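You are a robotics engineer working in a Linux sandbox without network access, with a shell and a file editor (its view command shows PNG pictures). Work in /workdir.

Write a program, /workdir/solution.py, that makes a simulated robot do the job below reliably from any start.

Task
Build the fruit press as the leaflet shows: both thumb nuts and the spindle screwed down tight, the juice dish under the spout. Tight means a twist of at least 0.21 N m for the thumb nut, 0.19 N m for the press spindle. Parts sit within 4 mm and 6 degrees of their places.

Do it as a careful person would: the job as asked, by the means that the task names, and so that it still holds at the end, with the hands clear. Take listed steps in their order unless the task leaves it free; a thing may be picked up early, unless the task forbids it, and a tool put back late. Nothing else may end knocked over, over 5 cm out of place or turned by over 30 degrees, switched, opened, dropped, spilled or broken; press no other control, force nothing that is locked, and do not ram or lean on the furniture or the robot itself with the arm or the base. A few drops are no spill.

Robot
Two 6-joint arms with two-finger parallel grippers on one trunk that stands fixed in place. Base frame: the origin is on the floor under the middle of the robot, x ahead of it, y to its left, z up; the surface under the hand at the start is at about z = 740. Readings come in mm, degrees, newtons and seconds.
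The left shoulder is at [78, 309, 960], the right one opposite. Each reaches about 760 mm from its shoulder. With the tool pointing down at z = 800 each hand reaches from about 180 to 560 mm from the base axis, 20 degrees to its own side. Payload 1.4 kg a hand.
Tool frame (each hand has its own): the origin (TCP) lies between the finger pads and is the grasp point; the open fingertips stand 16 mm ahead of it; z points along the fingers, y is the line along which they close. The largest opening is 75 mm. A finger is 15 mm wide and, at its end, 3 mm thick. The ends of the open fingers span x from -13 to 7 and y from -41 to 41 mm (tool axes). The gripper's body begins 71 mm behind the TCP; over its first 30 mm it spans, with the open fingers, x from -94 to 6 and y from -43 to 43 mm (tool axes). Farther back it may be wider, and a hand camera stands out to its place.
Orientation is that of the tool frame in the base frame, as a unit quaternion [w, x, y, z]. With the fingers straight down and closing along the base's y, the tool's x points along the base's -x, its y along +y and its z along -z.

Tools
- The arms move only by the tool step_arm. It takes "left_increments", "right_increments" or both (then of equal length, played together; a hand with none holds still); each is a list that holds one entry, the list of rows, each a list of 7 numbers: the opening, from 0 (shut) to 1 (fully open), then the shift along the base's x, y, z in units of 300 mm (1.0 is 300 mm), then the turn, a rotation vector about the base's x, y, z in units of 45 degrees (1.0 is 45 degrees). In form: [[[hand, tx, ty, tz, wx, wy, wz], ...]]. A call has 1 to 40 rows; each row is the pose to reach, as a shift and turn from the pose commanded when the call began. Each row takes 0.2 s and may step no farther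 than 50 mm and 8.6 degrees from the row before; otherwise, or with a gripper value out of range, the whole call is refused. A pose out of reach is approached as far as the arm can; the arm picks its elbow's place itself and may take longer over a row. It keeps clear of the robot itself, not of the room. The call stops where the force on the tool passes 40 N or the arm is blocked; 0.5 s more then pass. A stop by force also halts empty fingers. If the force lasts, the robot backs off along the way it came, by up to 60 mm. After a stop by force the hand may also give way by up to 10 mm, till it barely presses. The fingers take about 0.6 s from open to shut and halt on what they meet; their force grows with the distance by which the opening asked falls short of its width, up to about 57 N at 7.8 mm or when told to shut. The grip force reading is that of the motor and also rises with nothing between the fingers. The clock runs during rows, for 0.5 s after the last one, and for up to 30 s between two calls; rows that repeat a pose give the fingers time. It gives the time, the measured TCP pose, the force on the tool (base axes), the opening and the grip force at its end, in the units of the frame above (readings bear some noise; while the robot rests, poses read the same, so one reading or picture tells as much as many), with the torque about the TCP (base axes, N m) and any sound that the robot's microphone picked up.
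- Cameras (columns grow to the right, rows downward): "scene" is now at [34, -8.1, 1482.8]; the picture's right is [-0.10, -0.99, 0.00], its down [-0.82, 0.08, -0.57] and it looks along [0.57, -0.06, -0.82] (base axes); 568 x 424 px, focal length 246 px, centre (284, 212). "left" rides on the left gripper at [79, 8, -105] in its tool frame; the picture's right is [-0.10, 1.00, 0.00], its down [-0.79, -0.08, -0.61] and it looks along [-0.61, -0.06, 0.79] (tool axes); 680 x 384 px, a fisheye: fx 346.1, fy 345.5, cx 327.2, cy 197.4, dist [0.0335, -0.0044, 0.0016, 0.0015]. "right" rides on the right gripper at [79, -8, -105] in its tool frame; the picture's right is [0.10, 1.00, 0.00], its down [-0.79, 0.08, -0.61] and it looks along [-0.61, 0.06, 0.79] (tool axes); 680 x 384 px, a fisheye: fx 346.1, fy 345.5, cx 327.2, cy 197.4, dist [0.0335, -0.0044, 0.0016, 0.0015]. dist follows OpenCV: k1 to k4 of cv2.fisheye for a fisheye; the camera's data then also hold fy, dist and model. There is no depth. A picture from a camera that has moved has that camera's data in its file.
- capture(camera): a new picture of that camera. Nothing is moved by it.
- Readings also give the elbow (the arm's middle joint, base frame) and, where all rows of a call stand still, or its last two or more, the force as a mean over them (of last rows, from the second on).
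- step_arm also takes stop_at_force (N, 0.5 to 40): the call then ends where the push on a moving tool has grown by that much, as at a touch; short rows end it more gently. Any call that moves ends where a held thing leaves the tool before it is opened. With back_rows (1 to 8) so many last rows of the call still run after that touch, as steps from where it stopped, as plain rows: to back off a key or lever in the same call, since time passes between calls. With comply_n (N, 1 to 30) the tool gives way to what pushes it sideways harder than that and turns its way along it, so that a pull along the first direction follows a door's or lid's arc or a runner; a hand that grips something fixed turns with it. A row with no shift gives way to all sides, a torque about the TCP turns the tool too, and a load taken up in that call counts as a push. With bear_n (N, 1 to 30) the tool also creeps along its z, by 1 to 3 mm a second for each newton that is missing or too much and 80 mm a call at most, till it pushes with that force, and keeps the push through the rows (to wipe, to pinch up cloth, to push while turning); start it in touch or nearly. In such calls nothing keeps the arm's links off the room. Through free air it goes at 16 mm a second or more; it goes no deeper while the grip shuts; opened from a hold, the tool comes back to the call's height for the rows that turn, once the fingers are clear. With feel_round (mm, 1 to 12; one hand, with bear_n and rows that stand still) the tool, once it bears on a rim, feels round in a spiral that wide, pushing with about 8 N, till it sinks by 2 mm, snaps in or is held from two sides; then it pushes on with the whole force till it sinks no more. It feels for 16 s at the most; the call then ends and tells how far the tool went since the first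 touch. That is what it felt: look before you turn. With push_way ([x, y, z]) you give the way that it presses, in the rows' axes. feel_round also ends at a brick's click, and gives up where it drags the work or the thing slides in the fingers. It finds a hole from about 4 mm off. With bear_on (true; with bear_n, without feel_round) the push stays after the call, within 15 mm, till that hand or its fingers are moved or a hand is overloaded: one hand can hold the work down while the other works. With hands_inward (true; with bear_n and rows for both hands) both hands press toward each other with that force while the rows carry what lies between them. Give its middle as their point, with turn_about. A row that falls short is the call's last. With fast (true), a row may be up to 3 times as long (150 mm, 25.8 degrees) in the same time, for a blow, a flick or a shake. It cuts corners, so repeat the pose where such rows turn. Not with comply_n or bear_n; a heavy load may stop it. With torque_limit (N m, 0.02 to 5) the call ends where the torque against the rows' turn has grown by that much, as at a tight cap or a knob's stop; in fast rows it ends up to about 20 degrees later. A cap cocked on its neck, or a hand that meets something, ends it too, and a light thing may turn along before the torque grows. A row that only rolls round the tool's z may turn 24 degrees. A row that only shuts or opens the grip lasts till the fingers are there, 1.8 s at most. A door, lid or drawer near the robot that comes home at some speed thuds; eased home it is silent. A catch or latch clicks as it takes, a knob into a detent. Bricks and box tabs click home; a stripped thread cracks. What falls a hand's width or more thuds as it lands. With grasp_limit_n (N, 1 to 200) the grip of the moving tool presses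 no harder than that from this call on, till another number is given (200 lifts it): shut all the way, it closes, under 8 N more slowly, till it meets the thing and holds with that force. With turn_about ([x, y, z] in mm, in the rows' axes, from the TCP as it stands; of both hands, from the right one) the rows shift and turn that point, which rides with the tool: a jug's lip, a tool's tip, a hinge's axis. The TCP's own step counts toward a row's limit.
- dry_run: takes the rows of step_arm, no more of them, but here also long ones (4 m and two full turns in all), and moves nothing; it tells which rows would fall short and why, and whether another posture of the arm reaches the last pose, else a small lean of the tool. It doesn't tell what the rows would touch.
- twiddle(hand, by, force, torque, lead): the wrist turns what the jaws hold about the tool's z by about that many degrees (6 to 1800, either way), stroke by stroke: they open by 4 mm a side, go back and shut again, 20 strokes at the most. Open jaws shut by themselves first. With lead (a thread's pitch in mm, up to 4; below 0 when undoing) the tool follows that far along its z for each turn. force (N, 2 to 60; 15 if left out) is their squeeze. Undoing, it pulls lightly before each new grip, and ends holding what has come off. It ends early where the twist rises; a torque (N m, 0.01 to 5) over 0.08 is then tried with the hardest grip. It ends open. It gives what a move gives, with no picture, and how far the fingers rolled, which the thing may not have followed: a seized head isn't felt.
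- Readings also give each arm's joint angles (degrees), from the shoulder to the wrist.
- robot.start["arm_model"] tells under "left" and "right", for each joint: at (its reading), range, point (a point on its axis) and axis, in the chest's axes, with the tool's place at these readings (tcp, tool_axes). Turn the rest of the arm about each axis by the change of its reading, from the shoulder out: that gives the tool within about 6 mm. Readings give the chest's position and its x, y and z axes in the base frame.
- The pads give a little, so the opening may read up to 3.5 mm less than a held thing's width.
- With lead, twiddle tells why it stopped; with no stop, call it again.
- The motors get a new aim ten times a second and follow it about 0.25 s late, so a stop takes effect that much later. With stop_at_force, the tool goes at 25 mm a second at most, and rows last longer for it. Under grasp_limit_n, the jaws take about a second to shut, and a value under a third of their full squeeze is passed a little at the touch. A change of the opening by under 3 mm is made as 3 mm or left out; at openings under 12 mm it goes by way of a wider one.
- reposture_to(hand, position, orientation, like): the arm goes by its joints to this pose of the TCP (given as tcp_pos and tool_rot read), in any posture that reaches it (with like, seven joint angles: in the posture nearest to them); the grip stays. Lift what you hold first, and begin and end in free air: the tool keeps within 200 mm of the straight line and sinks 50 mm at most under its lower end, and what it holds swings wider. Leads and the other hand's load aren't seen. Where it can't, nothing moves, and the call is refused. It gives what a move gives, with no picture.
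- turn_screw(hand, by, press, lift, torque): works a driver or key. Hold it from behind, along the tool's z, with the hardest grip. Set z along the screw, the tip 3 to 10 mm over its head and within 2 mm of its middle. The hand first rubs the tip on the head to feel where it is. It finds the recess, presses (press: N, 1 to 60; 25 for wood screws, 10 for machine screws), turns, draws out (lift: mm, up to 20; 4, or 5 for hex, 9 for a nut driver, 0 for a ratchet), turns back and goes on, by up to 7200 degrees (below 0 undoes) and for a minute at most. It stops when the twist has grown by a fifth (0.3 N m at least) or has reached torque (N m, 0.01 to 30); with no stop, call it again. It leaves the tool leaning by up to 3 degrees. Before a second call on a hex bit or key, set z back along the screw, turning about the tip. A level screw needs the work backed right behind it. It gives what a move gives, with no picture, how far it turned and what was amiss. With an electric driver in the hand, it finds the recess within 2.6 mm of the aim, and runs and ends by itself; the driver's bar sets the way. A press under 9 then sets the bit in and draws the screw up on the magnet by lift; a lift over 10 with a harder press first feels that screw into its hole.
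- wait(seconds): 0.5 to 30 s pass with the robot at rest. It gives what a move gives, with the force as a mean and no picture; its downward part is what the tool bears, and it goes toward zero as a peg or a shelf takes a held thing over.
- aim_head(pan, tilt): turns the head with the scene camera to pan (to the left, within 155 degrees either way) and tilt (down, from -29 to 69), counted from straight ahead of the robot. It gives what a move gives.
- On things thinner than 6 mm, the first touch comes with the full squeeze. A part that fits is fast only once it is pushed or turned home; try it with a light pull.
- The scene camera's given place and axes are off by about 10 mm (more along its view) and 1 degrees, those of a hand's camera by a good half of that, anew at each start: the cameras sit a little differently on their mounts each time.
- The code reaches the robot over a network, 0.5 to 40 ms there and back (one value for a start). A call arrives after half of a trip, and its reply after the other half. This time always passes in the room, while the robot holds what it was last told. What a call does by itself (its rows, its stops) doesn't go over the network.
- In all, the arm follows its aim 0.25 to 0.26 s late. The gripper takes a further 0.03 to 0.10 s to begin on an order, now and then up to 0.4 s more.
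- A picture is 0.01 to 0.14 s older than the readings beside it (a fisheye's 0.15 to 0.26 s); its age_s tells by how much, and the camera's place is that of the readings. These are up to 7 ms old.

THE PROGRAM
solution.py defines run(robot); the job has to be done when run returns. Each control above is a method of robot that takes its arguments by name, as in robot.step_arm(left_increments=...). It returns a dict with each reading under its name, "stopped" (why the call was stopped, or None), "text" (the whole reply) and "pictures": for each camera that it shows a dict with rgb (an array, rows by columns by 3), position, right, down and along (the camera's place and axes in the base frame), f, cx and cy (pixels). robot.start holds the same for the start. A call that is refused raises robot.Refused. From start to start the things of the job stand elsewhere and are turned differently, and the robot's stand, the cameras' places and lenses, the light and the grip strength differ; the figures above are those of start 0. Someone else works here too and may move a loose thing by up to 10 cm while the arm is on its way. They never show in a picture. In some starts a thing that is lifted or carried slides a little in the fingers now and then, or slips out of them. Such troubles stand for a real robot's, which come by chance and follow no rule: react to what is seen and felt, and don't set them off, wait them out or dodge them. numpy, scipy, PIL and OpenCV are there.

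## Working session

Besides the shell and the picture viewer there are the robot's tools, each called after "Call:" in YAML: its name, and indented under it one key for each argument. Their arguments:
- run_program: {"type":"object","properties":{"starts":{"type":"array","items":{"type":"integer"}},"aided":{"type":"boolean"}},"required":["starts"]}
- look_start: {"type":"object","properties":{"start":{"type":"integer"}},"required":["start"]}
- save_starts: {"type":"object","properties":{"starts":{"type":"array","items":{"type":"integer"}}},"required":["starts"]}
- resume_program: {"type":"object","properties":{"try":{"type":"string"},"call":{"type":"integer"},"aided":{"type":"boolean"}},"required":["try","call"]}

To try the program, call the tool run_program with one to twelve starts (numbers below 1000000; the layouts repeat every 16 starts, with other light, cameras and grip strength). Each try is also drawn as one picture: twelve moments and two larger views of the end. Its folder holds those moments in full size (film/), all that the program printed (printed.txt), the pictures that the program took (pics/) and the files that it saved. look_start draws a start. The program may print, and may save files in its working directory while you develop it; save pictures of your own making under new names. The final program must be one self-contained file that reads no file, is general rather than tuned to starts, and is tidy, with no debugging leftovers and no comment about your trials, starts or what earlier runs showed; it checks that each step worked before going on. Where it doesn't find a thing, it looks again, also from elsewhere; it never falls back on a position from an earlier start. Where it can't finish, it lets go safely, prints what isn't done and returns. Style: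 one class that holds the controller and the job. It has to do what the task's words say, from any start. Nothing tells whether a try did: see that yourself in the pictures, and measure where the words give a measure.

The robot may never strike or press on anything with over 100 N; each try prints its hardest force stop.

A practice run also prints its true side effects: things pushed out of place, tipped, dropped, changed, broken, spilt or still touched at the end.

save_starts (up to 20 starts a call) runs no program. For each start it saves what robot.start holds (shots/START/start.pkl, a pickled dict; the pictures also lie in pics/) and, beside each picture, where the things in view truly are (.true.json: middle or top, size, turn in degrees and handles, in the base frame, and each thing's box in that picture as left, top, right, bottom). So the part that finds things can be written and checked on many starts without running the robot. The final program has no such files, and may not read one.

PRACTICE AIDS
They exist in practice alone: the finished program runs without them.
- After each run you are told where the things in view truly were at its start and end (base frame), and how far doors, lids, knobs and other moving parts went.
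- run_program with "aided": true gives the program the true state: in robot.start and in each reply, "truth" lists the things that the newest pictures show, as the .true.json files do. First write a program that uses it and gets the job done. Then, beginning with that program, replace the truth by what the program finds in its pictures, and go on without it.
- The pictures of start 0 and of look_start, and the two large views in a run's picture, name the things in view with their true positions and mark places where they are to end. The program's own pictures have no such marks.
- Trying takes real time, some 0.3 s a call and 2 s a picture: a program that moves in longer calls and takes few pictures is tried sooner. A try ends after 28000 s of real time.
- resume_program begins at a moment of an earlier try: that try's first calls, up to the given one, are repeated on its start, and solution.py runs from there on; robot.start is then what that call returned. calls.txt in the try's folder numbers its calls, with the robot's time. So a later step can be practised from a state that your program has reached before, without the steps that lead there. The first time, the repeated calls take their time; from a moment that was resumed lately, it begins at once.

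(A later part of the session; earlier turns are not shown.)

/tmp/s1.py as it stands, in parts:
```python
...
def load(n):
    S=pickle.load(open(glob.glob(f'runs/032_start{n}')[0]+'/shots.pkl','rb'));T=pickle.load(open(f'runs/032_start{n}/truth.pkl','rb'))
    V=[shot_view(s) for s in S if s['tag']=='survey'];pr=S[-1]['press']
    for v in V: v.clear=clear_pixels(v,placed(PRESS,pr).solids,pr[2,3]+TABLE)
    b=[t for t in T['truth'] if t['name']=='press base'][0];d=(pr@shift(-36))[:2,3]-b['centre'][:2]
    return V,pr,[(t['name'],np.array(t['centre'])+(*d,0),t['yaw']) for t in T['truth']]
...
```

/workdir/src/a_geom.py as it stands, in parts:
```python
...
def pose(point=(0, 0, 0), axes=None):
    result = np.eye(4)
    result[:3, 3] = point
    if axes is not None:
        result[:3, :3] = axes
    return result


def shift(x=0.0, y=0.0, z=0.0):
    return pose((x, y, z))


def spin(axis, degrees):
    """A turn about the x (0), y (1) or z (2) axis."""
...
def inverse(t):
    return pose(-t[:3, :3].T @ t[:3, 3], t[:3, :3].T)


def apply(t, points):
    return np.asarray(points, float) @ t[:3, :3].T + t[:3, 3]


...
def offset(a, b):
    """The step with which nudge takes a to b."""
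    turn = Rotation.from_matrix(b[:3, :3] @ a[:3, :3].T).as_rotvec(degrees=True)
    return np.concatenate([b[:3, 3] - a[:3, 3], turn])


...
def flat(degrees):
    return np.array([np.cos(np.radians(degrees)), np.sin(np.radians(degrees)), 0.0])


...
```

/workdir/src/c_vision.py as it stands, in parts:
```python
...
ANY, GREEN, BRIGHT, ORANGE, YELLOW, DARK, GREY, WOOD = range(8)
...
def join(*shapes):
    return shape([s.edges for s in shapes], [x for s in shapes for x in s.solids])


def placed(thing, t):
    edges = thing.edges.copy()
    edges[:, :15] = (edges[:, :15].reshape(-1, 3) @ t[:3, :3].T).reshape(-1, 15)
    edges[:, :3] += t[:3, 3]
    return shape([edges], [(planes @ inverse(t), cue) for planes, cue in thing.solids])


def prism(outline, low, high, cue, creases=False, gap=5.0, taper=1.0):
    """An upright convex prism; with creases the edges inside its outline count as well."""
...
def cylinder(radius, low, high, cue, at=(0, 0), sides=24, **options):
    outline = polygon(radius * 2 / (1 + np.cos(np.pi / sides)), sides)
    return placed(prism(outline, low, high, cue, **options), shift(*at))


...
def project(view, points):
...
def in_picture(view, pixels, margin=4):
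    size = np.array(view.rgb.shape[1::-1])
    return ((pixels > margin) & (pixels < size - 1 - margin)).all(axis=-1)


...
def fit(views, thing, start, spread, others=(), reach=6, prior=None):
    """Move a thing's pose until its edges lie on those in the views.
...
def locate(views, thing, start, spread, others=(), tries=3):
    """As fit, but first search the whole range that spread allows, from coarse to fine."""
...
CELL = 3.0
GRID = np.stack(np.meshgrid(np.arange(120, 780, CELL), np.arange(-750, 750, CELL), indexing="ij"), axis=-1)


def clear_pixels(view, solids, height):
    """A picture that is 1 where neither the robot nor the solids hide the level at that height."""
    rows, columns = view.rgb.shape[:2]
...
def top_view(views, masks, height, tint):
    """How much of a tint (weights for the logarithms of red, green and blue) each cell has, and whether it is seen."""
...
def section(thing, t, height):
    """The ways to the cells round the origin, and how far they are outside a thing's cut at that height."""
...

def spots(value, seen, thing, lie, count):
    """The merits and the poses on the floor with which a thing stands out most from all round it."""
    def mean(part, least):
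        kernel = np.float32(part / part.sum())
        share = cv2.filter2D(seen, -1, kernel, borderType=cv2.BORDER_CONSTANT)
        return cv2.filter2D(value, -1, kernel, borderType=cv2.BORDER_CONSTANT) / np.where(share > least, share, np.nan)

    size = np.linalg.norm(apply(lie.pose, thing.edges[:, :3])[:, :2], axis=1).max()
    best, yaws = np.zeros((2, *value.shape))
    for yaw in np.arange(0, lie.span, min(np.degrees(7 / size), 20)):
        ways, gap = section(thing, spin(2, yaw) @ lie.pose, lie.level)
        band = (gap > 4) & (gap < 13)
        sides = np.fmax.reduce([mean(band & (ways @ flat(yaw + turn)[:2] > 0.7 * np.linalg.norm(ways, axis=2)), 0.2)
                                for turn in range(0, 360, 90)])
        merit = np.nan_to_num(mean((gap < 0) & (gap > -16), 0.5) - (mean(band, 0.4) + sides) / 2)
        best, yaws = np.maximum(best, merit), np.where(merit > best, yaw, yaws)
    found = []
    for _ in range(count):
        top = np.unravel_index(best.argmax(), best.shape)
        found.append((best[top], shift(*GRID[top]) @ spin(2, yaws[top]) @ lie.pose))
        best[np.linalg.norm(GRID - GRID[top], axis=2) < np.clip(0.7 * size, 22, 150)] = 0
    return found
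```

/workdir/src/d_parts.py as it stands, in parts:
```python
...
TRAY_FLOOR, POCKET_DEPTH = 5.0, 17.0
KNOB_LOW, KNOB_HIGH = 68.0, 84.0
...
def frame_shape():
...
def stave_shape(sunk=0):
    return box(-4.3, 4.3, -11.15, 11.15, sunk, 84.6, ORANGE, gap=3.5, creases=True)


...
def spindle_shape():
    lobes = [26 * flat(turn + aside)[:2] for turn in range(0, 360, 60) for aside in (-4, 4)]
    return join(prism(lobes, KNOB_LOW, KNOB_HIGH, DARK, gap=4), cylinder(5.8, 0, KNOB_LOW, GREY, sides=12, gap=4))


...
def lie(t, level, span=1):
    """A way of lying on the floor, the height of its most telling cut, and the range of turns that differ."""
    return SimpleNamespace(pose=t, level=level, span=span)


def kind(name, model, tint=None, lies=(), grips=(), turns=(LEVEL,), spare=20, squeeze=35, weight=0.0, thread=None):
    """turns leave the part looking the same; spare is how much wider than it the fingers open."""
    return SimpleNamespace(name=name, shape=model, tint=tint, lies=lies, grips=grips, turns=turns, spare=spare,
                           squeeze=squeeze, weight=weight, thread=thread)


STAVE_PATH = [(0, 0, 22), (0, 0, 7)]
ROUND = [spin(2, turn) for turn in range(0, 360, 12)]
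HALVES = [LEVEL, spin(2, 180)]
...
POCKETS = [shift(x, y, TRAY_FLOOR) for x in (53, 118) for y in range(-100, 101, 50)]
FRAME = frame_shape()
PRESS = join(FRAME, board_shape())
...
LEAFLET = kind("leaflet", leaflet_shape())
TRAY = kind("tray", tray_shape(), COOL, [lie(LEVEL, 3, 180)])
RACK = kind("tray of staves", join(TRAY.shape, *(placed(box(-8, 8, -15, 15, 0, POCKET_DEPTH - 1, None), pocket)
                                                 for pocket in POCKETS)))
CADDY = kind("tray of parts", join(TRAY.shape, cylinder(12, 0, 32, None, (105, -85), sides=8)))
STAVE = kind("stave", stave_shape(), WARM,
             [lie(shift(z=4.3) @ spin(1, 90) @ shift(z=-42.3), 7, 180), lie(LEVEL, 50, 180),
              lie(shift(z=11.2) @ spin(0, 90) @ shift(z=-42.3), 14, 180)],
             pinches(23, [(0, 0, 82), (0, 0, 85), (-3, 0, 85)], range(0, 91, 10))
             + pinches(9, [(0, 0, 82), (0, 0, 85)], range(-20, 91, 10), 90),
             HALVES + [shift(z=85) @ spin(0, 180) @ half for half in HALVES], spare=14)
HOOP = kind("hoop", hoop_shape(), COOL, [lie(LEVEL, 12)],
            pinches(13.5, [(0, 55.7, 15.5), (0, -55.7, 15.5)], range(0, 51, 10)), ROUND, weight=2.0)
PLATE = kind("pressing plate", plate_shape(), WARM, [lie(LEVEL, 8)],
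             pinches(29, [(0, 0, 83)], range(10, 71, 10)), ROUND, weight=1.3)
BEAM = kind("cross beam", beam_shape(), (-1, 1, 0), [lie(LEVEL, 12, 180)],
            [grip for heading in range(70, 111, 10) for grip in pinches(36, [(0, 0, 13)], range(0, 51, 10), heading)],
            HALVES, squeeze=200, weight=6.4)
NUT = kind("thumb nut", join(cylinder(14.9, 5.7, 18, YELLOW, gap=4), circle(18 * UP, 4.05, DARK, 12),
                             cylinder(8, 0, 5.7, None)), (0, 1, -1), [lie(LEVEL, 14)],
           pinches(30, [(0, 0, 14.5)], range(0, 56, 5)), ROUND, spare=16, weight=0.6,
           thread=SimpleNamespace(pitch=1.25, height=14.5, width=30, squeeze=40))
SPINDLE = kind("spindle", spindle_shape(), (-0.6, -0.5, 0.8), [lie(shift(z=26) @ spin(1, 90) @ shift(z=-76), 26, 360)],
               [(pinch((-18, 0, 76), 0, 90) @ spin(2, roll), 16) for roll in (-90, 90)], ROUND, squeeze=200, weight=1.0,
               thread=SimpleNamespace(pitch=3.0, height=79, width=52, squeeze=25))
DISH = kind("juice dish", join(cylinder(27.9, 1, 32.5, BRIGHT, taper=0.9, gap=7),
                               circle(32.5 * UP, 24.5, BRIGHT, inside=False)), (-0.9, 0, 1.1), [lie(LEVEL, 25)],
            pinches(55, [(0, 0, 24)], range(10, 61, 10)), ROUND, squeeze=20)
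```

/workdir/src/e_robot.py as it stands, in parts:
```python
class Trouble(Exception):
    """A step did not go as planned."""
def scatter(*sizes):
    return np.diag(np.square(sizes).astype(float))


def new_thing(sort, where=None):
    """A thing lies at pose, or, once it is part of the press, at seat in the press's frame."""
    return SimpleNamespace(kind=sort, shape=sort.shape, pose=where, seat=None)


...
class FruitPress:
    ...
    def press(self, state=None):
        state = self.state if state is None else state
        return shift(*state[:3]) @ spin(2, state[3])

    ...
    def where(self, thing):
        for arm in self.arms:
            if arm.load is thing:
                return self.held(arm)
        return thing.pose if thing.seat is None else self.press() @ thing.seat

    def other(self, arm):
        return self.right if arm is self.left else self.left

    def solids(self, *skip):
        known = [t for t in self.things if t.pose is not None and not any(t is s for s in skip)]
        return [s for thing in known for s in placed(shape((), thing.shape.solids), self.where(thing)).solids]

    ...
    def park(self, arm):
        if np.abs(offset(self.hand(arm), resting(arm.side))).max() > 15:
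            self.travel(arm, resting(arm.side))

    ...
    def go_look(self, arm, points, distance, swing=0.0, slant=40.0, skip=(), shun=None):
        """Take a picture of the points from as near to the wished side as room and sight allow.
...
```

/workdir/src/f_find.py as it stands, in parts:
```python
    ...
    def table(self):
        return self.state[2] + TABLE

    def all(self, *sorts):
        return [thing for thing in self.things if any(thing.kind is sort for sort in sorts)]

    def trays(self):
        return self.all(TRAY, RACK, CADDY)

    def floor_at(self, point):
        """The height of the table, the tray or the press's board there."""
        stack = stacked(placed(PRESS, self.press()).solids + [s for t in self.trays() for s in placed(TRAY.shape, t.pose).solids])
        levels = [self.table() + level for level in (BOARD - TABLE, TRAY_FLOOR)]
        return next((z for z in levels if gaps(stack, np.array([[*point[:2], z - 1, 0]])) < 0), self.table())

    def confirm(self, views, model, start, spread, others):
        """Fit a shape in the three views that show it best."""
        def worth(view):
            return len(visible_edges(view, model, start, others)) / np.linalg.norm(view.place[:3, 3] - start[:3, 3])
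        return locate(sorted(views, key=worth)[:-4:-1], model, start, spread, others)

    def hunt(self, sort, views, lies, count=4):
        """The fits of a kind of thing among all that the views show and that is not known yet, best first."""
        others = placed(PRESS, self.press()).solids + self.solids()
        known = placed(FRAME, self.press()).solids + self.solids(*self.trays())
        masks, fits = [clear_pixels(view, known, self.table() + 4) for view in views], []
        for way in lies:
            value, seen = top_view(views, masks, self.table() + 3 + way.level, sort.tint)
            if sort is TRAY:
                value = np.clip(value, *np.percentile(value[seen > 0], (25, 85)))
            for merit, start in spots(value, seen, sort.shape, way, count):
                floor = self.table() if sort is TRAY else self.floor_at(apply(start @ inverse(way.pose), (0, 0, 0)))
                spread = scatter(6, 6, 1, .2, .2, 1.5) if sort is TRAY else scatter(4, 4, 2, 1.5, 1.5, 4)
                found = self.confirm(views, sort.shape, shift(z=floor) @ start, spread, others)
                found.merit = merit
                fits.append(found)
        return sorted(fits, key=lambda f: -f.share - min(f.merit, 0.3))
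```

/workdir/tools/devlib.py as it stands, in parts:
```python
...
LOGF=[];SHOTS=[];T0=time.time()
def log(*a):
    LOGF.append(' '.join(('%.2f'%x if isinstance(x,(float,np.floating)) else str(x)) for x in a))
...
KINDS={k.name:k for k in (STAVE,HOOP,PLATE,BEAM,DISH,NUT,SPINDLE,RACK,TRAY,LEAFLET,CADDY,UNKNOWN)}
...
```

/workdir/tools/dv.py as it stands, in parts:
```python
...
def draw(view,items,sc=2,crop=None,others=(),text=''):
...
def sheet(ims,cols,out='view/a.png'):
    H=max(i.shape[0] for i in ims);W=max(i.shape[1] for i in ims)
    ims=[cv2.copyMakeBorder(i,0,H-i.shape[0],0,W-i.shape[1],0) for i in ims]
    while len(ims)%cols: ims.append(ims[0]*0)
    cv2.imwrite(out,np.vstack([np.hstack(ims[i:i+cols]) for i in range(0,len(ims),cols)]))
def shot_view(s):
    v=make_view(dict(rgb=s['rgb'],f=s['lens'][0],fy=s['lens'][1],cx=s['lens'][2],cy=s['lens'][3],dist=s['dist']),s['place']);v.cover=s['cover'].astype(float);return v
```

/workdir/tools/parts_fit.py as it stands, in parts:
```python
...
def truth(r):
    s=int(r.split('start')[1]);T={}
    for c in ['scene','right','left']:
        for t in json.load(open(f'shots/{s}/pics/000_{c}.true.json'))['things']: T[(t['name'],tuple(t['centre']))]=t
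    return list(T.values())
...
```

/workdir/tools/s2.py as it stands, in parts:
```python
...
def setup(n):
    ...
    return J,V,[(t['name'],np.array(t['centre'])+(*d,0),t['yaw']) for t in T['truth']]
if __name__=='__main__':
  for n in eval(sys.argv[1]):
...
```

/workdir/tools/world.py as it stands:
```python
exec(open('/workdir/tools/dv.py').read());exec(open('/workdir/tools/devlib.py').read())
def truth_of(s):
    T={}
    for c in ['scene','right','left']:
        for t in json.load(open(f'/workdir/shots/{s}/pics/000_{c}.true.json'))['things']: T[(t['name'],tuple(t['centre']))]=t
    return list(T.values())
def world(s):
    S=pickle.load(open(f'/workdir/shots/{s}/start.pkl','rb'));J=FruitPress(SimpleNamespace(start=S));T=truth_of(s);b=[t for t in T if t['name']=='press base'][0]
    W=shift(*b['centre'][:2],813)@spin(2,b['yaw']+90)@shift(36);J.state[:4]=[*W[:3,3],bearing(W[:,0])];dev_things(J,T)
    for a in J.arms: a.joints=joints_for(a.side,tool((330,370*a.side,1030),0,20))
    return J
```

View /workdir/view/a.png

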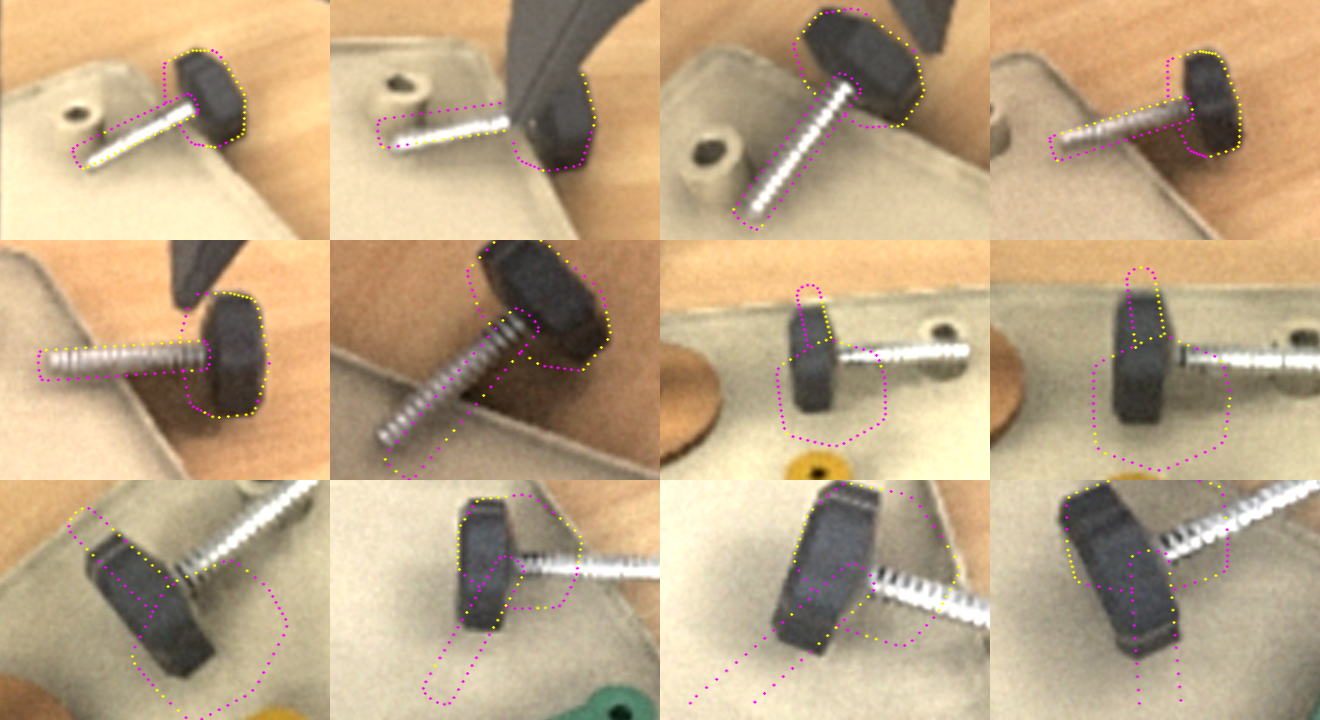

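```bash
cd /workdir; cp /tmp/s2.py tools/s2.py; cat > tools/spfit.py <<'E'
exec(open('/workdir/tools/s2.py').read().split("if __name__")[0])
SPINDLE.tint=(-.7,-.4,1)
def mk(R,lo,hi,r,tip,w=4):
    lobes=[R*flat(t+a)[:2] for t in range(0,360,60) for a in (-w,w)]
    return join(prism(lobes,lo,hi,DARK,gap=4),cylinder(r,tip,lo,GREY,sides=12,gap=4))
D=[];out=[]
for n in (19,21,22,24,27,31):
    J,V,T=setup(n);F=pickle.load(open(f'view/found{n}.pkl','rb'));J.things[1:]=[new_thing(KINDS[a],p) for a,p in F[1:] if a!='spindle']
    known=placed(FRAME,J.press()).solids+J.solids(*J.trays());masks=[clear_pixels(v,known,J.table()+4) for v in V]
    val,seen=top_view(V,masks,J.table()+29,SPINDLE.tint);seen[GRID[...,0]>660]=0;sp=spots(val,seen,SPINDLE.shape,SPINDLE.lies[0],3);print([round(m,2) for m,_ in sp])
    p=sp[0][1];p=shift(z=J.floor_at(apply(p,(0,0,76))))@p
    A=[v for v in V[:4] if in_picture(v,project(v,apply(p,(0,0,50))),20)];D.append((J,A,p))
pickle.dump([(J.floor_at(apply(p,(0,0,76))),A,p) for J,A,p in D],open('view/sp.pkl','wb'))
E
python tools/spfit.py | cut -c1-90; cat > /tmp/sp2.py <<'E'
exec(open('/workdir/tools/world.py').read())
D=pickle.load(open('view/sp.pkl','rb'))
def mk(R,lo,hi,r,tip,w):
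    lobes=[R*flat(t+a)[:2] for t in range(0,360,60) for a in (-w,w)]
    return join(prism(lobes,lo,hi,DARK,gap=4),cylinder(r,tip,lo,GREY,sides=12,gap=4))
x=[26,68,84,5,3,4];P=[]
for fl,A,p in D:
    F=[locate(A,mk(*x),p@spin(2,ph)@shift(),scatter(4,4,3,4,4,6)) for ph in (0,15,30,45)];f=max(F,key=lambda f:f.share);P.append(f.pose);print([round(f.share,2) for f in F])
def ev(x):
    m=mk(*x);F=[fit(A,m,p,scatter(2,2,2,4,4,3),reach=3) for (fl,A,_),p in zip(D,P)];return np.mean([f.share for f in F]),F
best,F=ev(x)
for it in range(3):
    for i,d in ((0,.6),(1,1),(3,.4),(4,2),(5,2)):
        for sg in (1,-1):
            while True:
                y=list(x);y[i]+=sg*d/(1+it*.5)
                if y[5]<.5: break
                s,G=ev(y)
                if s>best: best,x,F=s,y,G;P=[f.pose for f in F]
                else: break
    print(np.array(x),best)
out=[]
for (fl,A,_),f in zip(D,F):
    p=f.pose;print('%.2f'%f.share,'knob z',round(apply(p,(0,0,76))[2]-fl,1),'axis z',round(p[2,2],3),'phase',round(np.degrees(np.arctan2(p[2,1],-p[2,0])),0))
    for v in A[-2:]:
        c=project(v,apply(p,(0,0,50)));v.rgb=np.clip(v.rgb*1.4,0,255);c=np.clip(c,(55,40),(625,344));out.append(draw(v,[(mk(*x),p)],3,(c[0]-55,c[1]-40,c[0]+55,c[1]+40)))
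sheet(out,4)
E
python /tmp/sp2.py
```

```text
leaf 0.93 214 [13.  7. -0. -0. -0.  1.] [np.float64(0.25), np.float64(0.24), np.float64(0.
leaf 0.95 227 [ 12. -35.   1.   0.  -0.  -0.] [np.float64(0.31), np.float64(0.22), np.floa
leaf 0.95 221 [ 11. -13.   0.  -0.  -0.   1.] [np.float64(0.28), np.float64(0.23), np.floa
leaf 1.00 211 [ -3. -29.  -0.  -0.  -0.  -3.] [np.float64(0.27), np.float64(0.26), np.floa
leaf 1.00 199 [ -3. -10.  -0.  -0.  -0.  -2.] [np.float64(0.29), np.float64(0.27), np.floa
leaf 0.98 196 [-4. 30.  0. -0. -0.  0.] [np.float64(0.28), np.float64(0.2), np.float64(0.2
[0.0, 0.0, 0.0, 0.0]
[0.0, 0.0, 0.0, 0.0]
[np.float64(0.28), np.float64(0.28), np.float64(0.27), np.float64(0.28)]
[0.0, 0.0, 0.0, 0.0]
[np.float64(0.23), np.float64(0.21), np.float64(0.24), np.float64(0.25)]
[np.float64(0.18), np.float64(0.2), np.float64(0.19), np.float64(0.18)]
[24.8 68.  84.   5.   1.   6. ] 0.14918146987112504
[22.8  68.   84.    5.    1.    7.33] 0.15822774786189422
[23.1  68.5  84.    5.   -1.    7.33] 0.1624216198173712
0.00 knob z 26.0 axis z 0.0 phase 0.0
0.00 knob z 26.0 axis z 0.0 phase 0.0
0.34 knob z 43.2 axis z 0.103 phase -0.0
0.00 knob z 26.0 axis z 0.0 phase 0.0
0.38 knob z 21.2 axis z 0.092 phase 48.0
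0.25 knob z 11.4 axis z -0.193 phase 19.0
```

View /workdir/view/a.png

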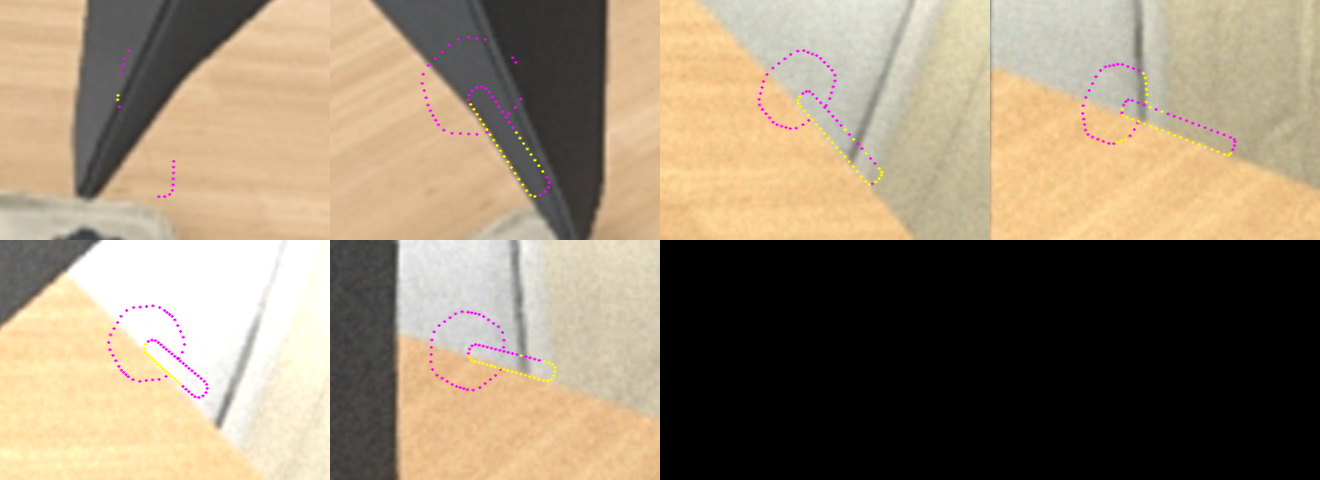

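```bash
cd /workdir && python - <<'E'
p='src/c_vision.py';s=open(p).read()
a=s.index('def spots');s=s[:a]+'''def spots(value, seen, thing, lie, count):
    """The merits and the poses on the floor with which a thing stands out most from all round it."""
    def mean(part):
        kernel = np.float32(part / part.sum())
        share = cv2.filter2D(seen, -1, kernel, borderType=cv2.BORDER_CONSTANT)
        return cv2.filter2D(value, -1, kernel, borderType=cv2.BORDER_CONSTANT) / np.where(share > 0.2, share, np.nan), share

    size = np.linalg.norm(apply(lie.pose, thing.edges[:, :3])[:, :2], axis=1).max()
    best, yaws = np.zeros((2, *value.shape))
    for yaw in np.arange(0, lie.span, min(np.degrees(7 / size), 20)):
        ways, gap = section(thing, spin(2, yaw) @ lie.pose, lie.level)
        inside, share = mean((gap < 0) & (gap > -16))
        sides, shares = zip(*(mean((gap > 4) & (gap < 13) & (ways @ flat(yaw + turn)[:2] > 0.7 * np.linalg.norm(ways, axis=2)))
                              for turn in range(0, 360, 90)))
        contrasts = np.nan_to_num(inside - sides, nan=0.05)
        merit = share * (np.mean(contrasts * shares, axis=0) + 2 * contrasts.min(axis=0)) / 3 * IN_REACH
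        best, yaws = np.maximum(best, merit), np.where(merit > best, yaw, yaws)
    found = []
    for _ in range(count):
        top = np.unravel_index(best.argmax(), best.shape)
        found.append((best[top], shift(*GRID[top]) @ spin(2, yaws[top]) @ lie.pose))
        best[np.linalg.norm(GRID - GRID[top], axis=2) < np.clip(0.7 * size, 22, 150)] = 0
    return found
'''
s=s.replace('''indexing="ij"), axis=-1)


def clear_pixels''','''indexing="ij"), axis=-1)
IN_REACH = np.linalg.norm(np.abs(GRID) - (60, 300), axis=2) < 650


def clear_pixels''')
open(p,'w').write(s)
p='src/d_parts.py';s=open(p).read();s=s.replace('(-0.6, -0.5, 0.8)','(-0.7, -0.4, 1)');open(p,'w').write(s)
E
sed -i 's/print(\[round(m,2) for m,_ in sp\])/print([(round(float(m),2),p[:2,3].round().tolist()) for m,p in sp])/' tools/spfit.py; python tools/spfit.py | cut -c48-150; python /tmp/sp2.py | sed 's/np.float64//g'
```

```text
 [486.0, -420.0]), (0.12, [444.0, 298.0]), (0.12, [538.0, 278.0])]
(0.22, [448.0, -499.0]), (0.11, [437.0, -583.0]), (0.09, [150.0, 452.0])]
(0.13, [475.0, -390.0]), (0.13, [532.0, 322.0]), (0.13, [509.0, 315.0])]
(0.12, [592.0, 382.0]), (0.12, [410.0, -375.0]), (0.11, [506.0, 339.0])]
(0.14, [583.0, -343.0]), (0.13, [497.0, -339.0]), (0.12, [492.0, 311.0])]
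 [344.0, -488.0]), (0.12, [545.0, 333.0]), (0.11, [541.0, 272.0])]
[(0.46), (0.45), (0.49), (0.44)]
[(0.58), (0.56), (0.49), (0.52)]
[(0.72), (0.69), (0.52), (0.72)]
[0.0, 0.0, 0.0, 0.0]
[(0.33), (0.33), (0.28), (0.29)]
[(0.62), (0.58), (0.59), (0.63)]
[25.4 69.  84.   3.4  7.   4. ] 0.5543237494975591
[26.2  69.   84.    3.67  5.67  1.33] 0.5667237829858389
[26.5  68.5  84.    3.47  5.67  1.33] 0.5761564995109263
0.76 knob z 26.4 axis z 0.171 phase 19.0
0.77 knob z 19.7 axis z 0.088 phase -1.0
0.82 knob z 24.7 axis z 0.007 phase 61.0
0.00 knob z 26.0 axis z 0.0 phase 0.0
0.37 knob z 23.5 axis z -0.012 phase 9.0
0.75 knob z 28.2 axis z 0.058 phase 65.0
```

View /workdir/view/a.png

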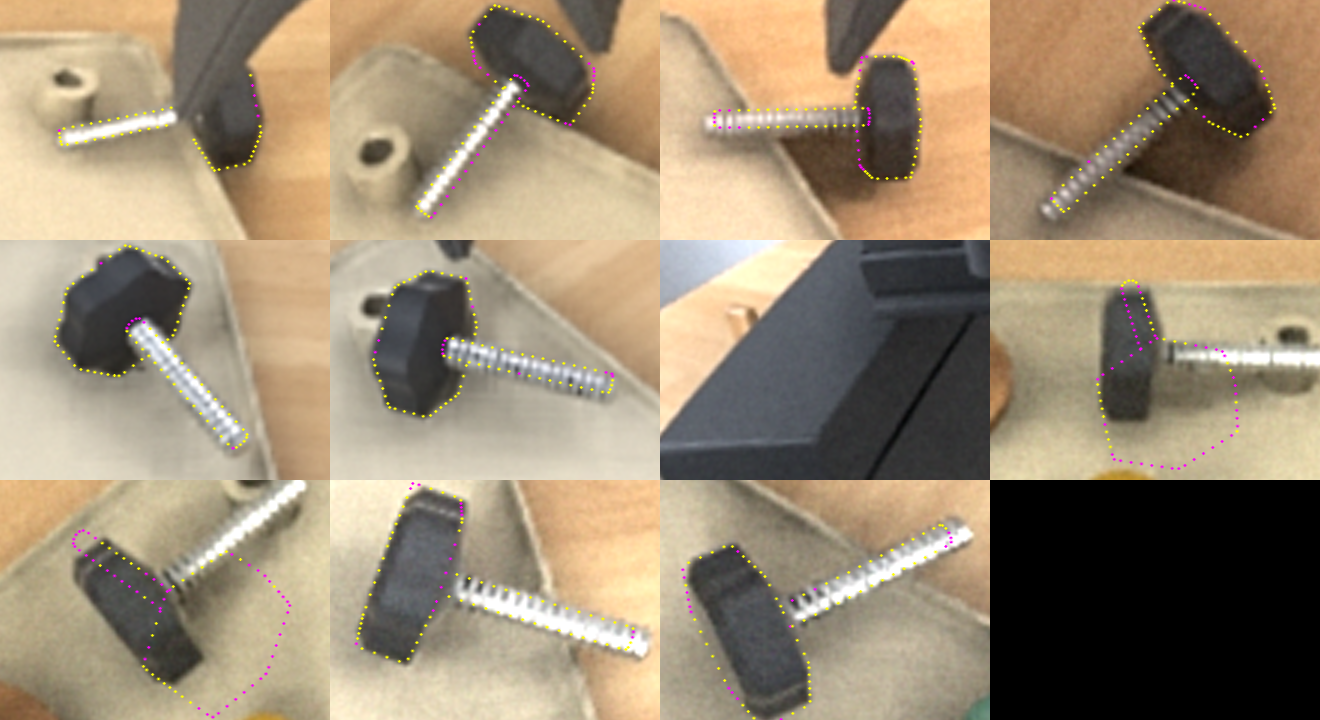

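```bash
cd /workdir && python - <<'E'
p='src/d_parts.py';s=open(p).read()
s=s.replace('''    lobes = [26 * flat(turn + aside)[:2] for turn in range(0, 360, 60) for aside in (-4, 4)]
    return join(prism(lobes, KNOB_LOW, KNOB_HIGH, DARK, gap=4), cylinder(5.8, 0, KNOB_LOW, GREY, sides=12, gap=4))
''','''    lobes = [26.2 * flat(turn + aside)[:2] for turn in range(0, 360, 60) for aside in (-2, 2)]
    return join(prism(lobes, KNOB_LOW, KNOB_HIGH, DARK, gap=5), cylinder(4.6, 0, KNOB_LOW, ANY, sides=12, gap=3.5))
''')
s=s.replace("(-0.7, -0.4, 1), [lie(shift(z=26) @ spin(1, 90) @ shift(z=-76), 26, 360)],","(-0.6, -0.3, 0.4),\n               [lie(shift(z=26) @ half @ spin(1, 90) @ shift(z=-76), 34, 180) for half in HALVES],")
open(p,'w').write(s)
p='src/f_find.py';s=open(p).read()
s=s.replace("        return sorted(fits, key=lambda f: -f.share - min(f.merit, 0.3))\n",'''        log("hunt", sort.name, " ".join("%.2f/%.2f/%d" % (f.merit, f.share, f.count) for f in sorted(fits, key=lambda f: -f.share)[:4]))
        return sorted((f for f in fits if f.share > 0.42 and f.count > 20), key=lambda f: -f.share)

    def survey(self, arm):
        """Pictures of the arm's side of the table."""
        self.park(self.other(arm))
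        middle = np.append(self.state[:2], self.table())
        return [self.go_look(arm, middle + (ahead, aside * arm.side, 0), distance, swing * arm.side, slant)
                for ahead, aside, distance, swing, slant in SURVEY]

    def find_trays(self, views):
        """The two trays; the one with the staves in its pockets is the rack."""
        for _ in range(2):
            found = self.hunt(TRAY, views, TRAY.lies)
            found = [f for f in found if all(np.linalg.norm(f.pose[:2, 3] - t.pose[:2, 3]) > 250 for t in self.trays())]
            if not found:
                raise Trouble("a tray is not to be seen")
            self.things.append(new_thing(TRAY, found[0].pose @ HALVES[int(found[0].pose[0, 0] < 0)]))
        model = join(TRAY.shape, *(placed(STANDING, pocket) for pocket in POCKETS))
        others = placed(PRESS, self.press()).solids + self.solids(*self.trays())
        fits = [self.confirm(views, model, tray.pose, scatter(3, 3, 1, .2, .2, .7), others) for tray in self.trays()]
        log("racks", [(f.share, f.count) for f in fits])
        order = np.argsort([f.count for f in fits])
        caddy, rack = (self.trays()[k] for k in order)
        rack.pose = fits[order[1]].pose
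        for tray, sort in ((caddy, CADDY), (rack, RACK)):
            tray.kind, tray.shape = sort, sort.shape
        return rack

    def take_stock(self, views):
        """Find the leaflet, the trays and all the parts in these views."""
        guess = shift(self.state[0] + 140, self.state[1], self.table())
        found = self.confirm(views, LEAFLET.shape, guess, scatter(15, 25, 1, .3, .7, 3), placed(PRESS, self.press()).solids)
        self.things = [new_thing(LEAFLET, found.pose if found.share > 0.6 else guess)]
        rack = self.find_trays(views)
        self.things += [new_thing(STAVE, rack.pose @ pocket) for pocket in POCKETS]
        for stave in self.all(STAVE):
            others = placed(PRESS, self.press()).solids + self.solids(stave)
            found = self.confirm(views, STANDING, stave.pose, scatter(1, 1, .5, .7, .7, .5), others)
            log("stave %.2f %d" % (found.share, found.count), offset(stave.pose, found.pose))
            stave.pose = stave.pose if found.share > 0.35 else None
        for sort in (BEAM, NUT, NUT, HOOP, PLATE, SPINDLE, DISH):
            found = self.hunt(sort, views, sort.lies)
            self.things.append(new_thing(sort, found[0].pose if found else None))
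''')
open(p,'w').write(s)
p='src/d_parts.py';s=open(p).read()
s=s.replace("FRAME = frame_shape()","STANDING = stave_shape(POCKET_DEPTH)\nFRAME = frame_shape()")
s=s.replace("STAVE_PATH =","SURVEY = ((-190, 110, 360, 10, 25), (-190, 330, 380, 0, 25), (10, 320, 400, 0, 45), (-90, 480, 380, 30, 35))\nSTAVE_PATH =")
open(p,'w').write(s)
E
cat > tools/s5.py <<'E'
exec(open('/workdir/tools/world.py').read())
def setup(n,run='032'):
    S=pickle.load(open(f'runs/{run}_start{n}/shots.pkl','rb'));T=pickle.load(open(f'runs/{run}_start{n}/truth.pkl','rb'));J=world(n%16);J.state=T['state'];pr=J.press();V=[]
    for s in S:
        if s['tag']=='survey': v=shot_view(s);v.place=pr@inverse(s['press'])@v.place;V.append(v)
    b=[t for t in T['truth'] if t['name']=='press base'][0];d=(pr@shift(-36))[:2,3]-b['centre'][:2];J.things=[]
    return J,V,[(t['name'],np.array(t['centre'])+(*d,0),t['yaw']) for t in T['truth']]
if __name__=='__main__':
  for n in eval(sys.argv[1]):
    t0=time.time();J,V,T=setup(n);LOGF.clear()
    try: J.take_stock(V)
    except Trouble as e: print(e)
    print('--',n,'t %.0f'%(time.time()-t0),'staves',' '.join(l.split()[1] for l in LOGF if l.startswith('stave')))
    print('  ','; '.join(' '.join(l.split()[-5:-2]) if l.startswith('hunt') else l.replace('np.float64','')[:70] for l in LOGF if not l.startswith('stave')))
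    print('   err',' '.join('%s:%.0f'%(k[-4:],min([999]+[np.linalg.norm(t.pose[:2,3]-c[:2]) for t in J.things if t.pose is not None and k.endswith(t.kind.name)])) for k,c,_ in T if k!='press base'))
    pickle.dump([(t.kind.name,t.pose) for t in J.things],open(f'view/found{n}.pkl','wb'))
E
(python tools/s5.py "(19,21,22)" > /tmp/o1 2>&1 &  python tools/s5.py "(24,27,31)" > /tmp/o2 2>&1; wait); cat /tmp/o1 /tmp/o2
```

```text
-- 19 t 47 staves 0.81 0.78 0.79 0.71 0.67 0.71 0.82 0.72 0.80 0.71
   tray 0.16/0.67/189 0.11/0.51/151; tray 0.16/0.68/193 0.11/0.51/151; racks [((0.1436848203939745), 248), ((0.7001586462189318), 1324)]; beam 0.41/0.94/321 0.06/0.30/85; nut 0.75/0.87/86 0.70/0.87/109; nut 0.70/0.87/109 0.07/0.23/25; hoop 0.12/0.91/234 0.09/0.24/47; plate 0.27/0.80/170 0.03/0.26/47; spindle 0.29/0.47/109 0.29/0.28/51; dish 0.14/0.78/106 0.05/0.21/25
   err tave:3 tave:3 tave:3 tave:3 tave:3 tave:3 tave:3 tave:3 tave:3 tave:3 hoop:2 late:4 beam:3 dish:5  nut:1
-- 21 t 43 staves 0.80 0.77 0.72 0.80 0.76 0.67 0.76 0.72 0.69 0.74
   tray 0.19/0.86/230 0.12/0.81/248; tray 0.19/0.85/229 0.12/0.81/248; racks [((0.19533927347498287), 285), ((0.7395209580838323), 1235)]; beam 0.41/0.93/244 0.18/0.23/82; nut 0.75/0.81/102 0.70/0.76/64; nut 0.70/0.76/64 0.05/0.32/36; hoop 0.15/0.82/205 0.09/0.29/73; plate 0.26/0.80/227 0.03/0.16/23; spindle 0.36/0.44/115 0.36/0.31/75; dish 0.16/0.91/127 0.05/0.26/32
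   err tave:5 tave:4 tave:3 tave:3 tave:2 tave:5 tave:4 tave:3 tave:2 tave:1 hoop:1 late:2 beam:3 dish:3  nut:5
-- 22 t 38 staves 0.75 0.84 0.91 0.74 0.76 0.72 0.79 0.81 0.84 0.70
   tray 0.17/0.87/252 0.11/0.69/193; tray 0.17/0.87/234 0.11/0.69/193; racks [((0.13312034078807242), 250), ((0.7203389830508474), 1275)]; beam 0.40/0.89/316 0.17/0.29/90; nut 0.61/0.87/73 0.72/0.86/108; nut 0.72/0.86/108 0.05/0.29/22; hoop 0.13/1.00/239 0.08/0.23/65; plate 0.28/0.82/258 0.05/0.21/66; spindle 0.25/0.29/64 0.26/0.26/27; dish 0.18/0.89/134 0.04/0.24/38
   err tave:11 tave:10 tave:9 tave:8 tave:8 tave:11 tave:10 tave:9 tave:7 tave:7 hoop:8 late:5 beam:7 dish:11  nut:7
-- 24 t 46 staves 0.81 0.87 0.88 0.81 0.61 0.83 0.83 0.92 0.93 0.85
   tray 0.17/0.77/205 0.13/0.67/180; tray 0.17/0.77/205 0.13/0.67/180; racks [((0.13363279056709715), 238), ((0.7656166577682861), 1434)]; beam 0.40/0.81/224 0.06/0.39/75; nut 0.68/0.99/106 0.71/0.95/120; nut 0.71/0.95/120 0.09/0.24/28; hoop 0.15/0.95/230 0.06/0.28/59; plate 0.24/0.76/211 0.03/0.29/45; spindle 0.14/0.75/170 0.14/0.50/133; dish 0.30/0.83/123 0.06/0.22/25
   err tave:0 tave:0 tave:0 tave:0 tave:1 tave:0 tave:0 tave:0 tave:0 tave:1 hoop:2 late:1 beam:1 dish:1  nut:1
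-- 27 t 43 staves 0.71 0.67 0.60 0.67 0.69 0.74 0.64 0.58 0.59 0.68
   tray 0.19/0.88/263 0.13/0.47/127; tray 0.19/0.89/268 0.13/0.47/127; racks [((0.16994935284186832), 302), ((0.5882352941176471), 1120)]; beam 0.39/0.81/231 0.04/0.24/65; nut 0.70/0.85/107 0.75/0.78/94; nut 0.75/0.78/94 0.05/0.30/20; hoop 0.12/0.80/211 0.07/0.29/69; plate 0.25/0.81/232 0.03/0.33/89; spindle 0.30/0.66/159 0.30/0.51/120; dish 0.11/0.86/119 0.05/0.29/36
   err tave:4 tave:3 tave:2 tave:2 tave:2 tave:4 tave:3 tave:3 tave:2 tave:1 hoop:3 late:1 beam:2 dish:4  nut:1
-- 31 t 39 staves 0.73 0.64 0.64 0.69 0.69 0.69 0.68 0.55 0.67 0.65
   tray 0.16/0.81/220 0.13/0.44/125; tray 0.16/0.83/223 0.13/0.44/125; racks [((0.1628588166373755), 278), ((0.6053971486761711), 1189)]; beam 0.38/0.89/250 0.16/0.36/129; nut 0.66/0.97/122 0.72/0.93/114; nut 0.72/0.93/114 0.05/0.27/32; hoop 0.14/0.91/231 0.08/0.29/55; plate 0.27/0.88/226 0.03/0.26/50; spindle 0.32/0.63/158 0.32/0.41/100; dish 0.17/0.70/101 0.05/0.29/23
   err tave:5 tave:5 tave:5 tave:5 tave:4 tave:5 tave:5 tave:5 tave:5 tave:4 hoop:4 late:1 beam:2 dish:2  nut:2
```

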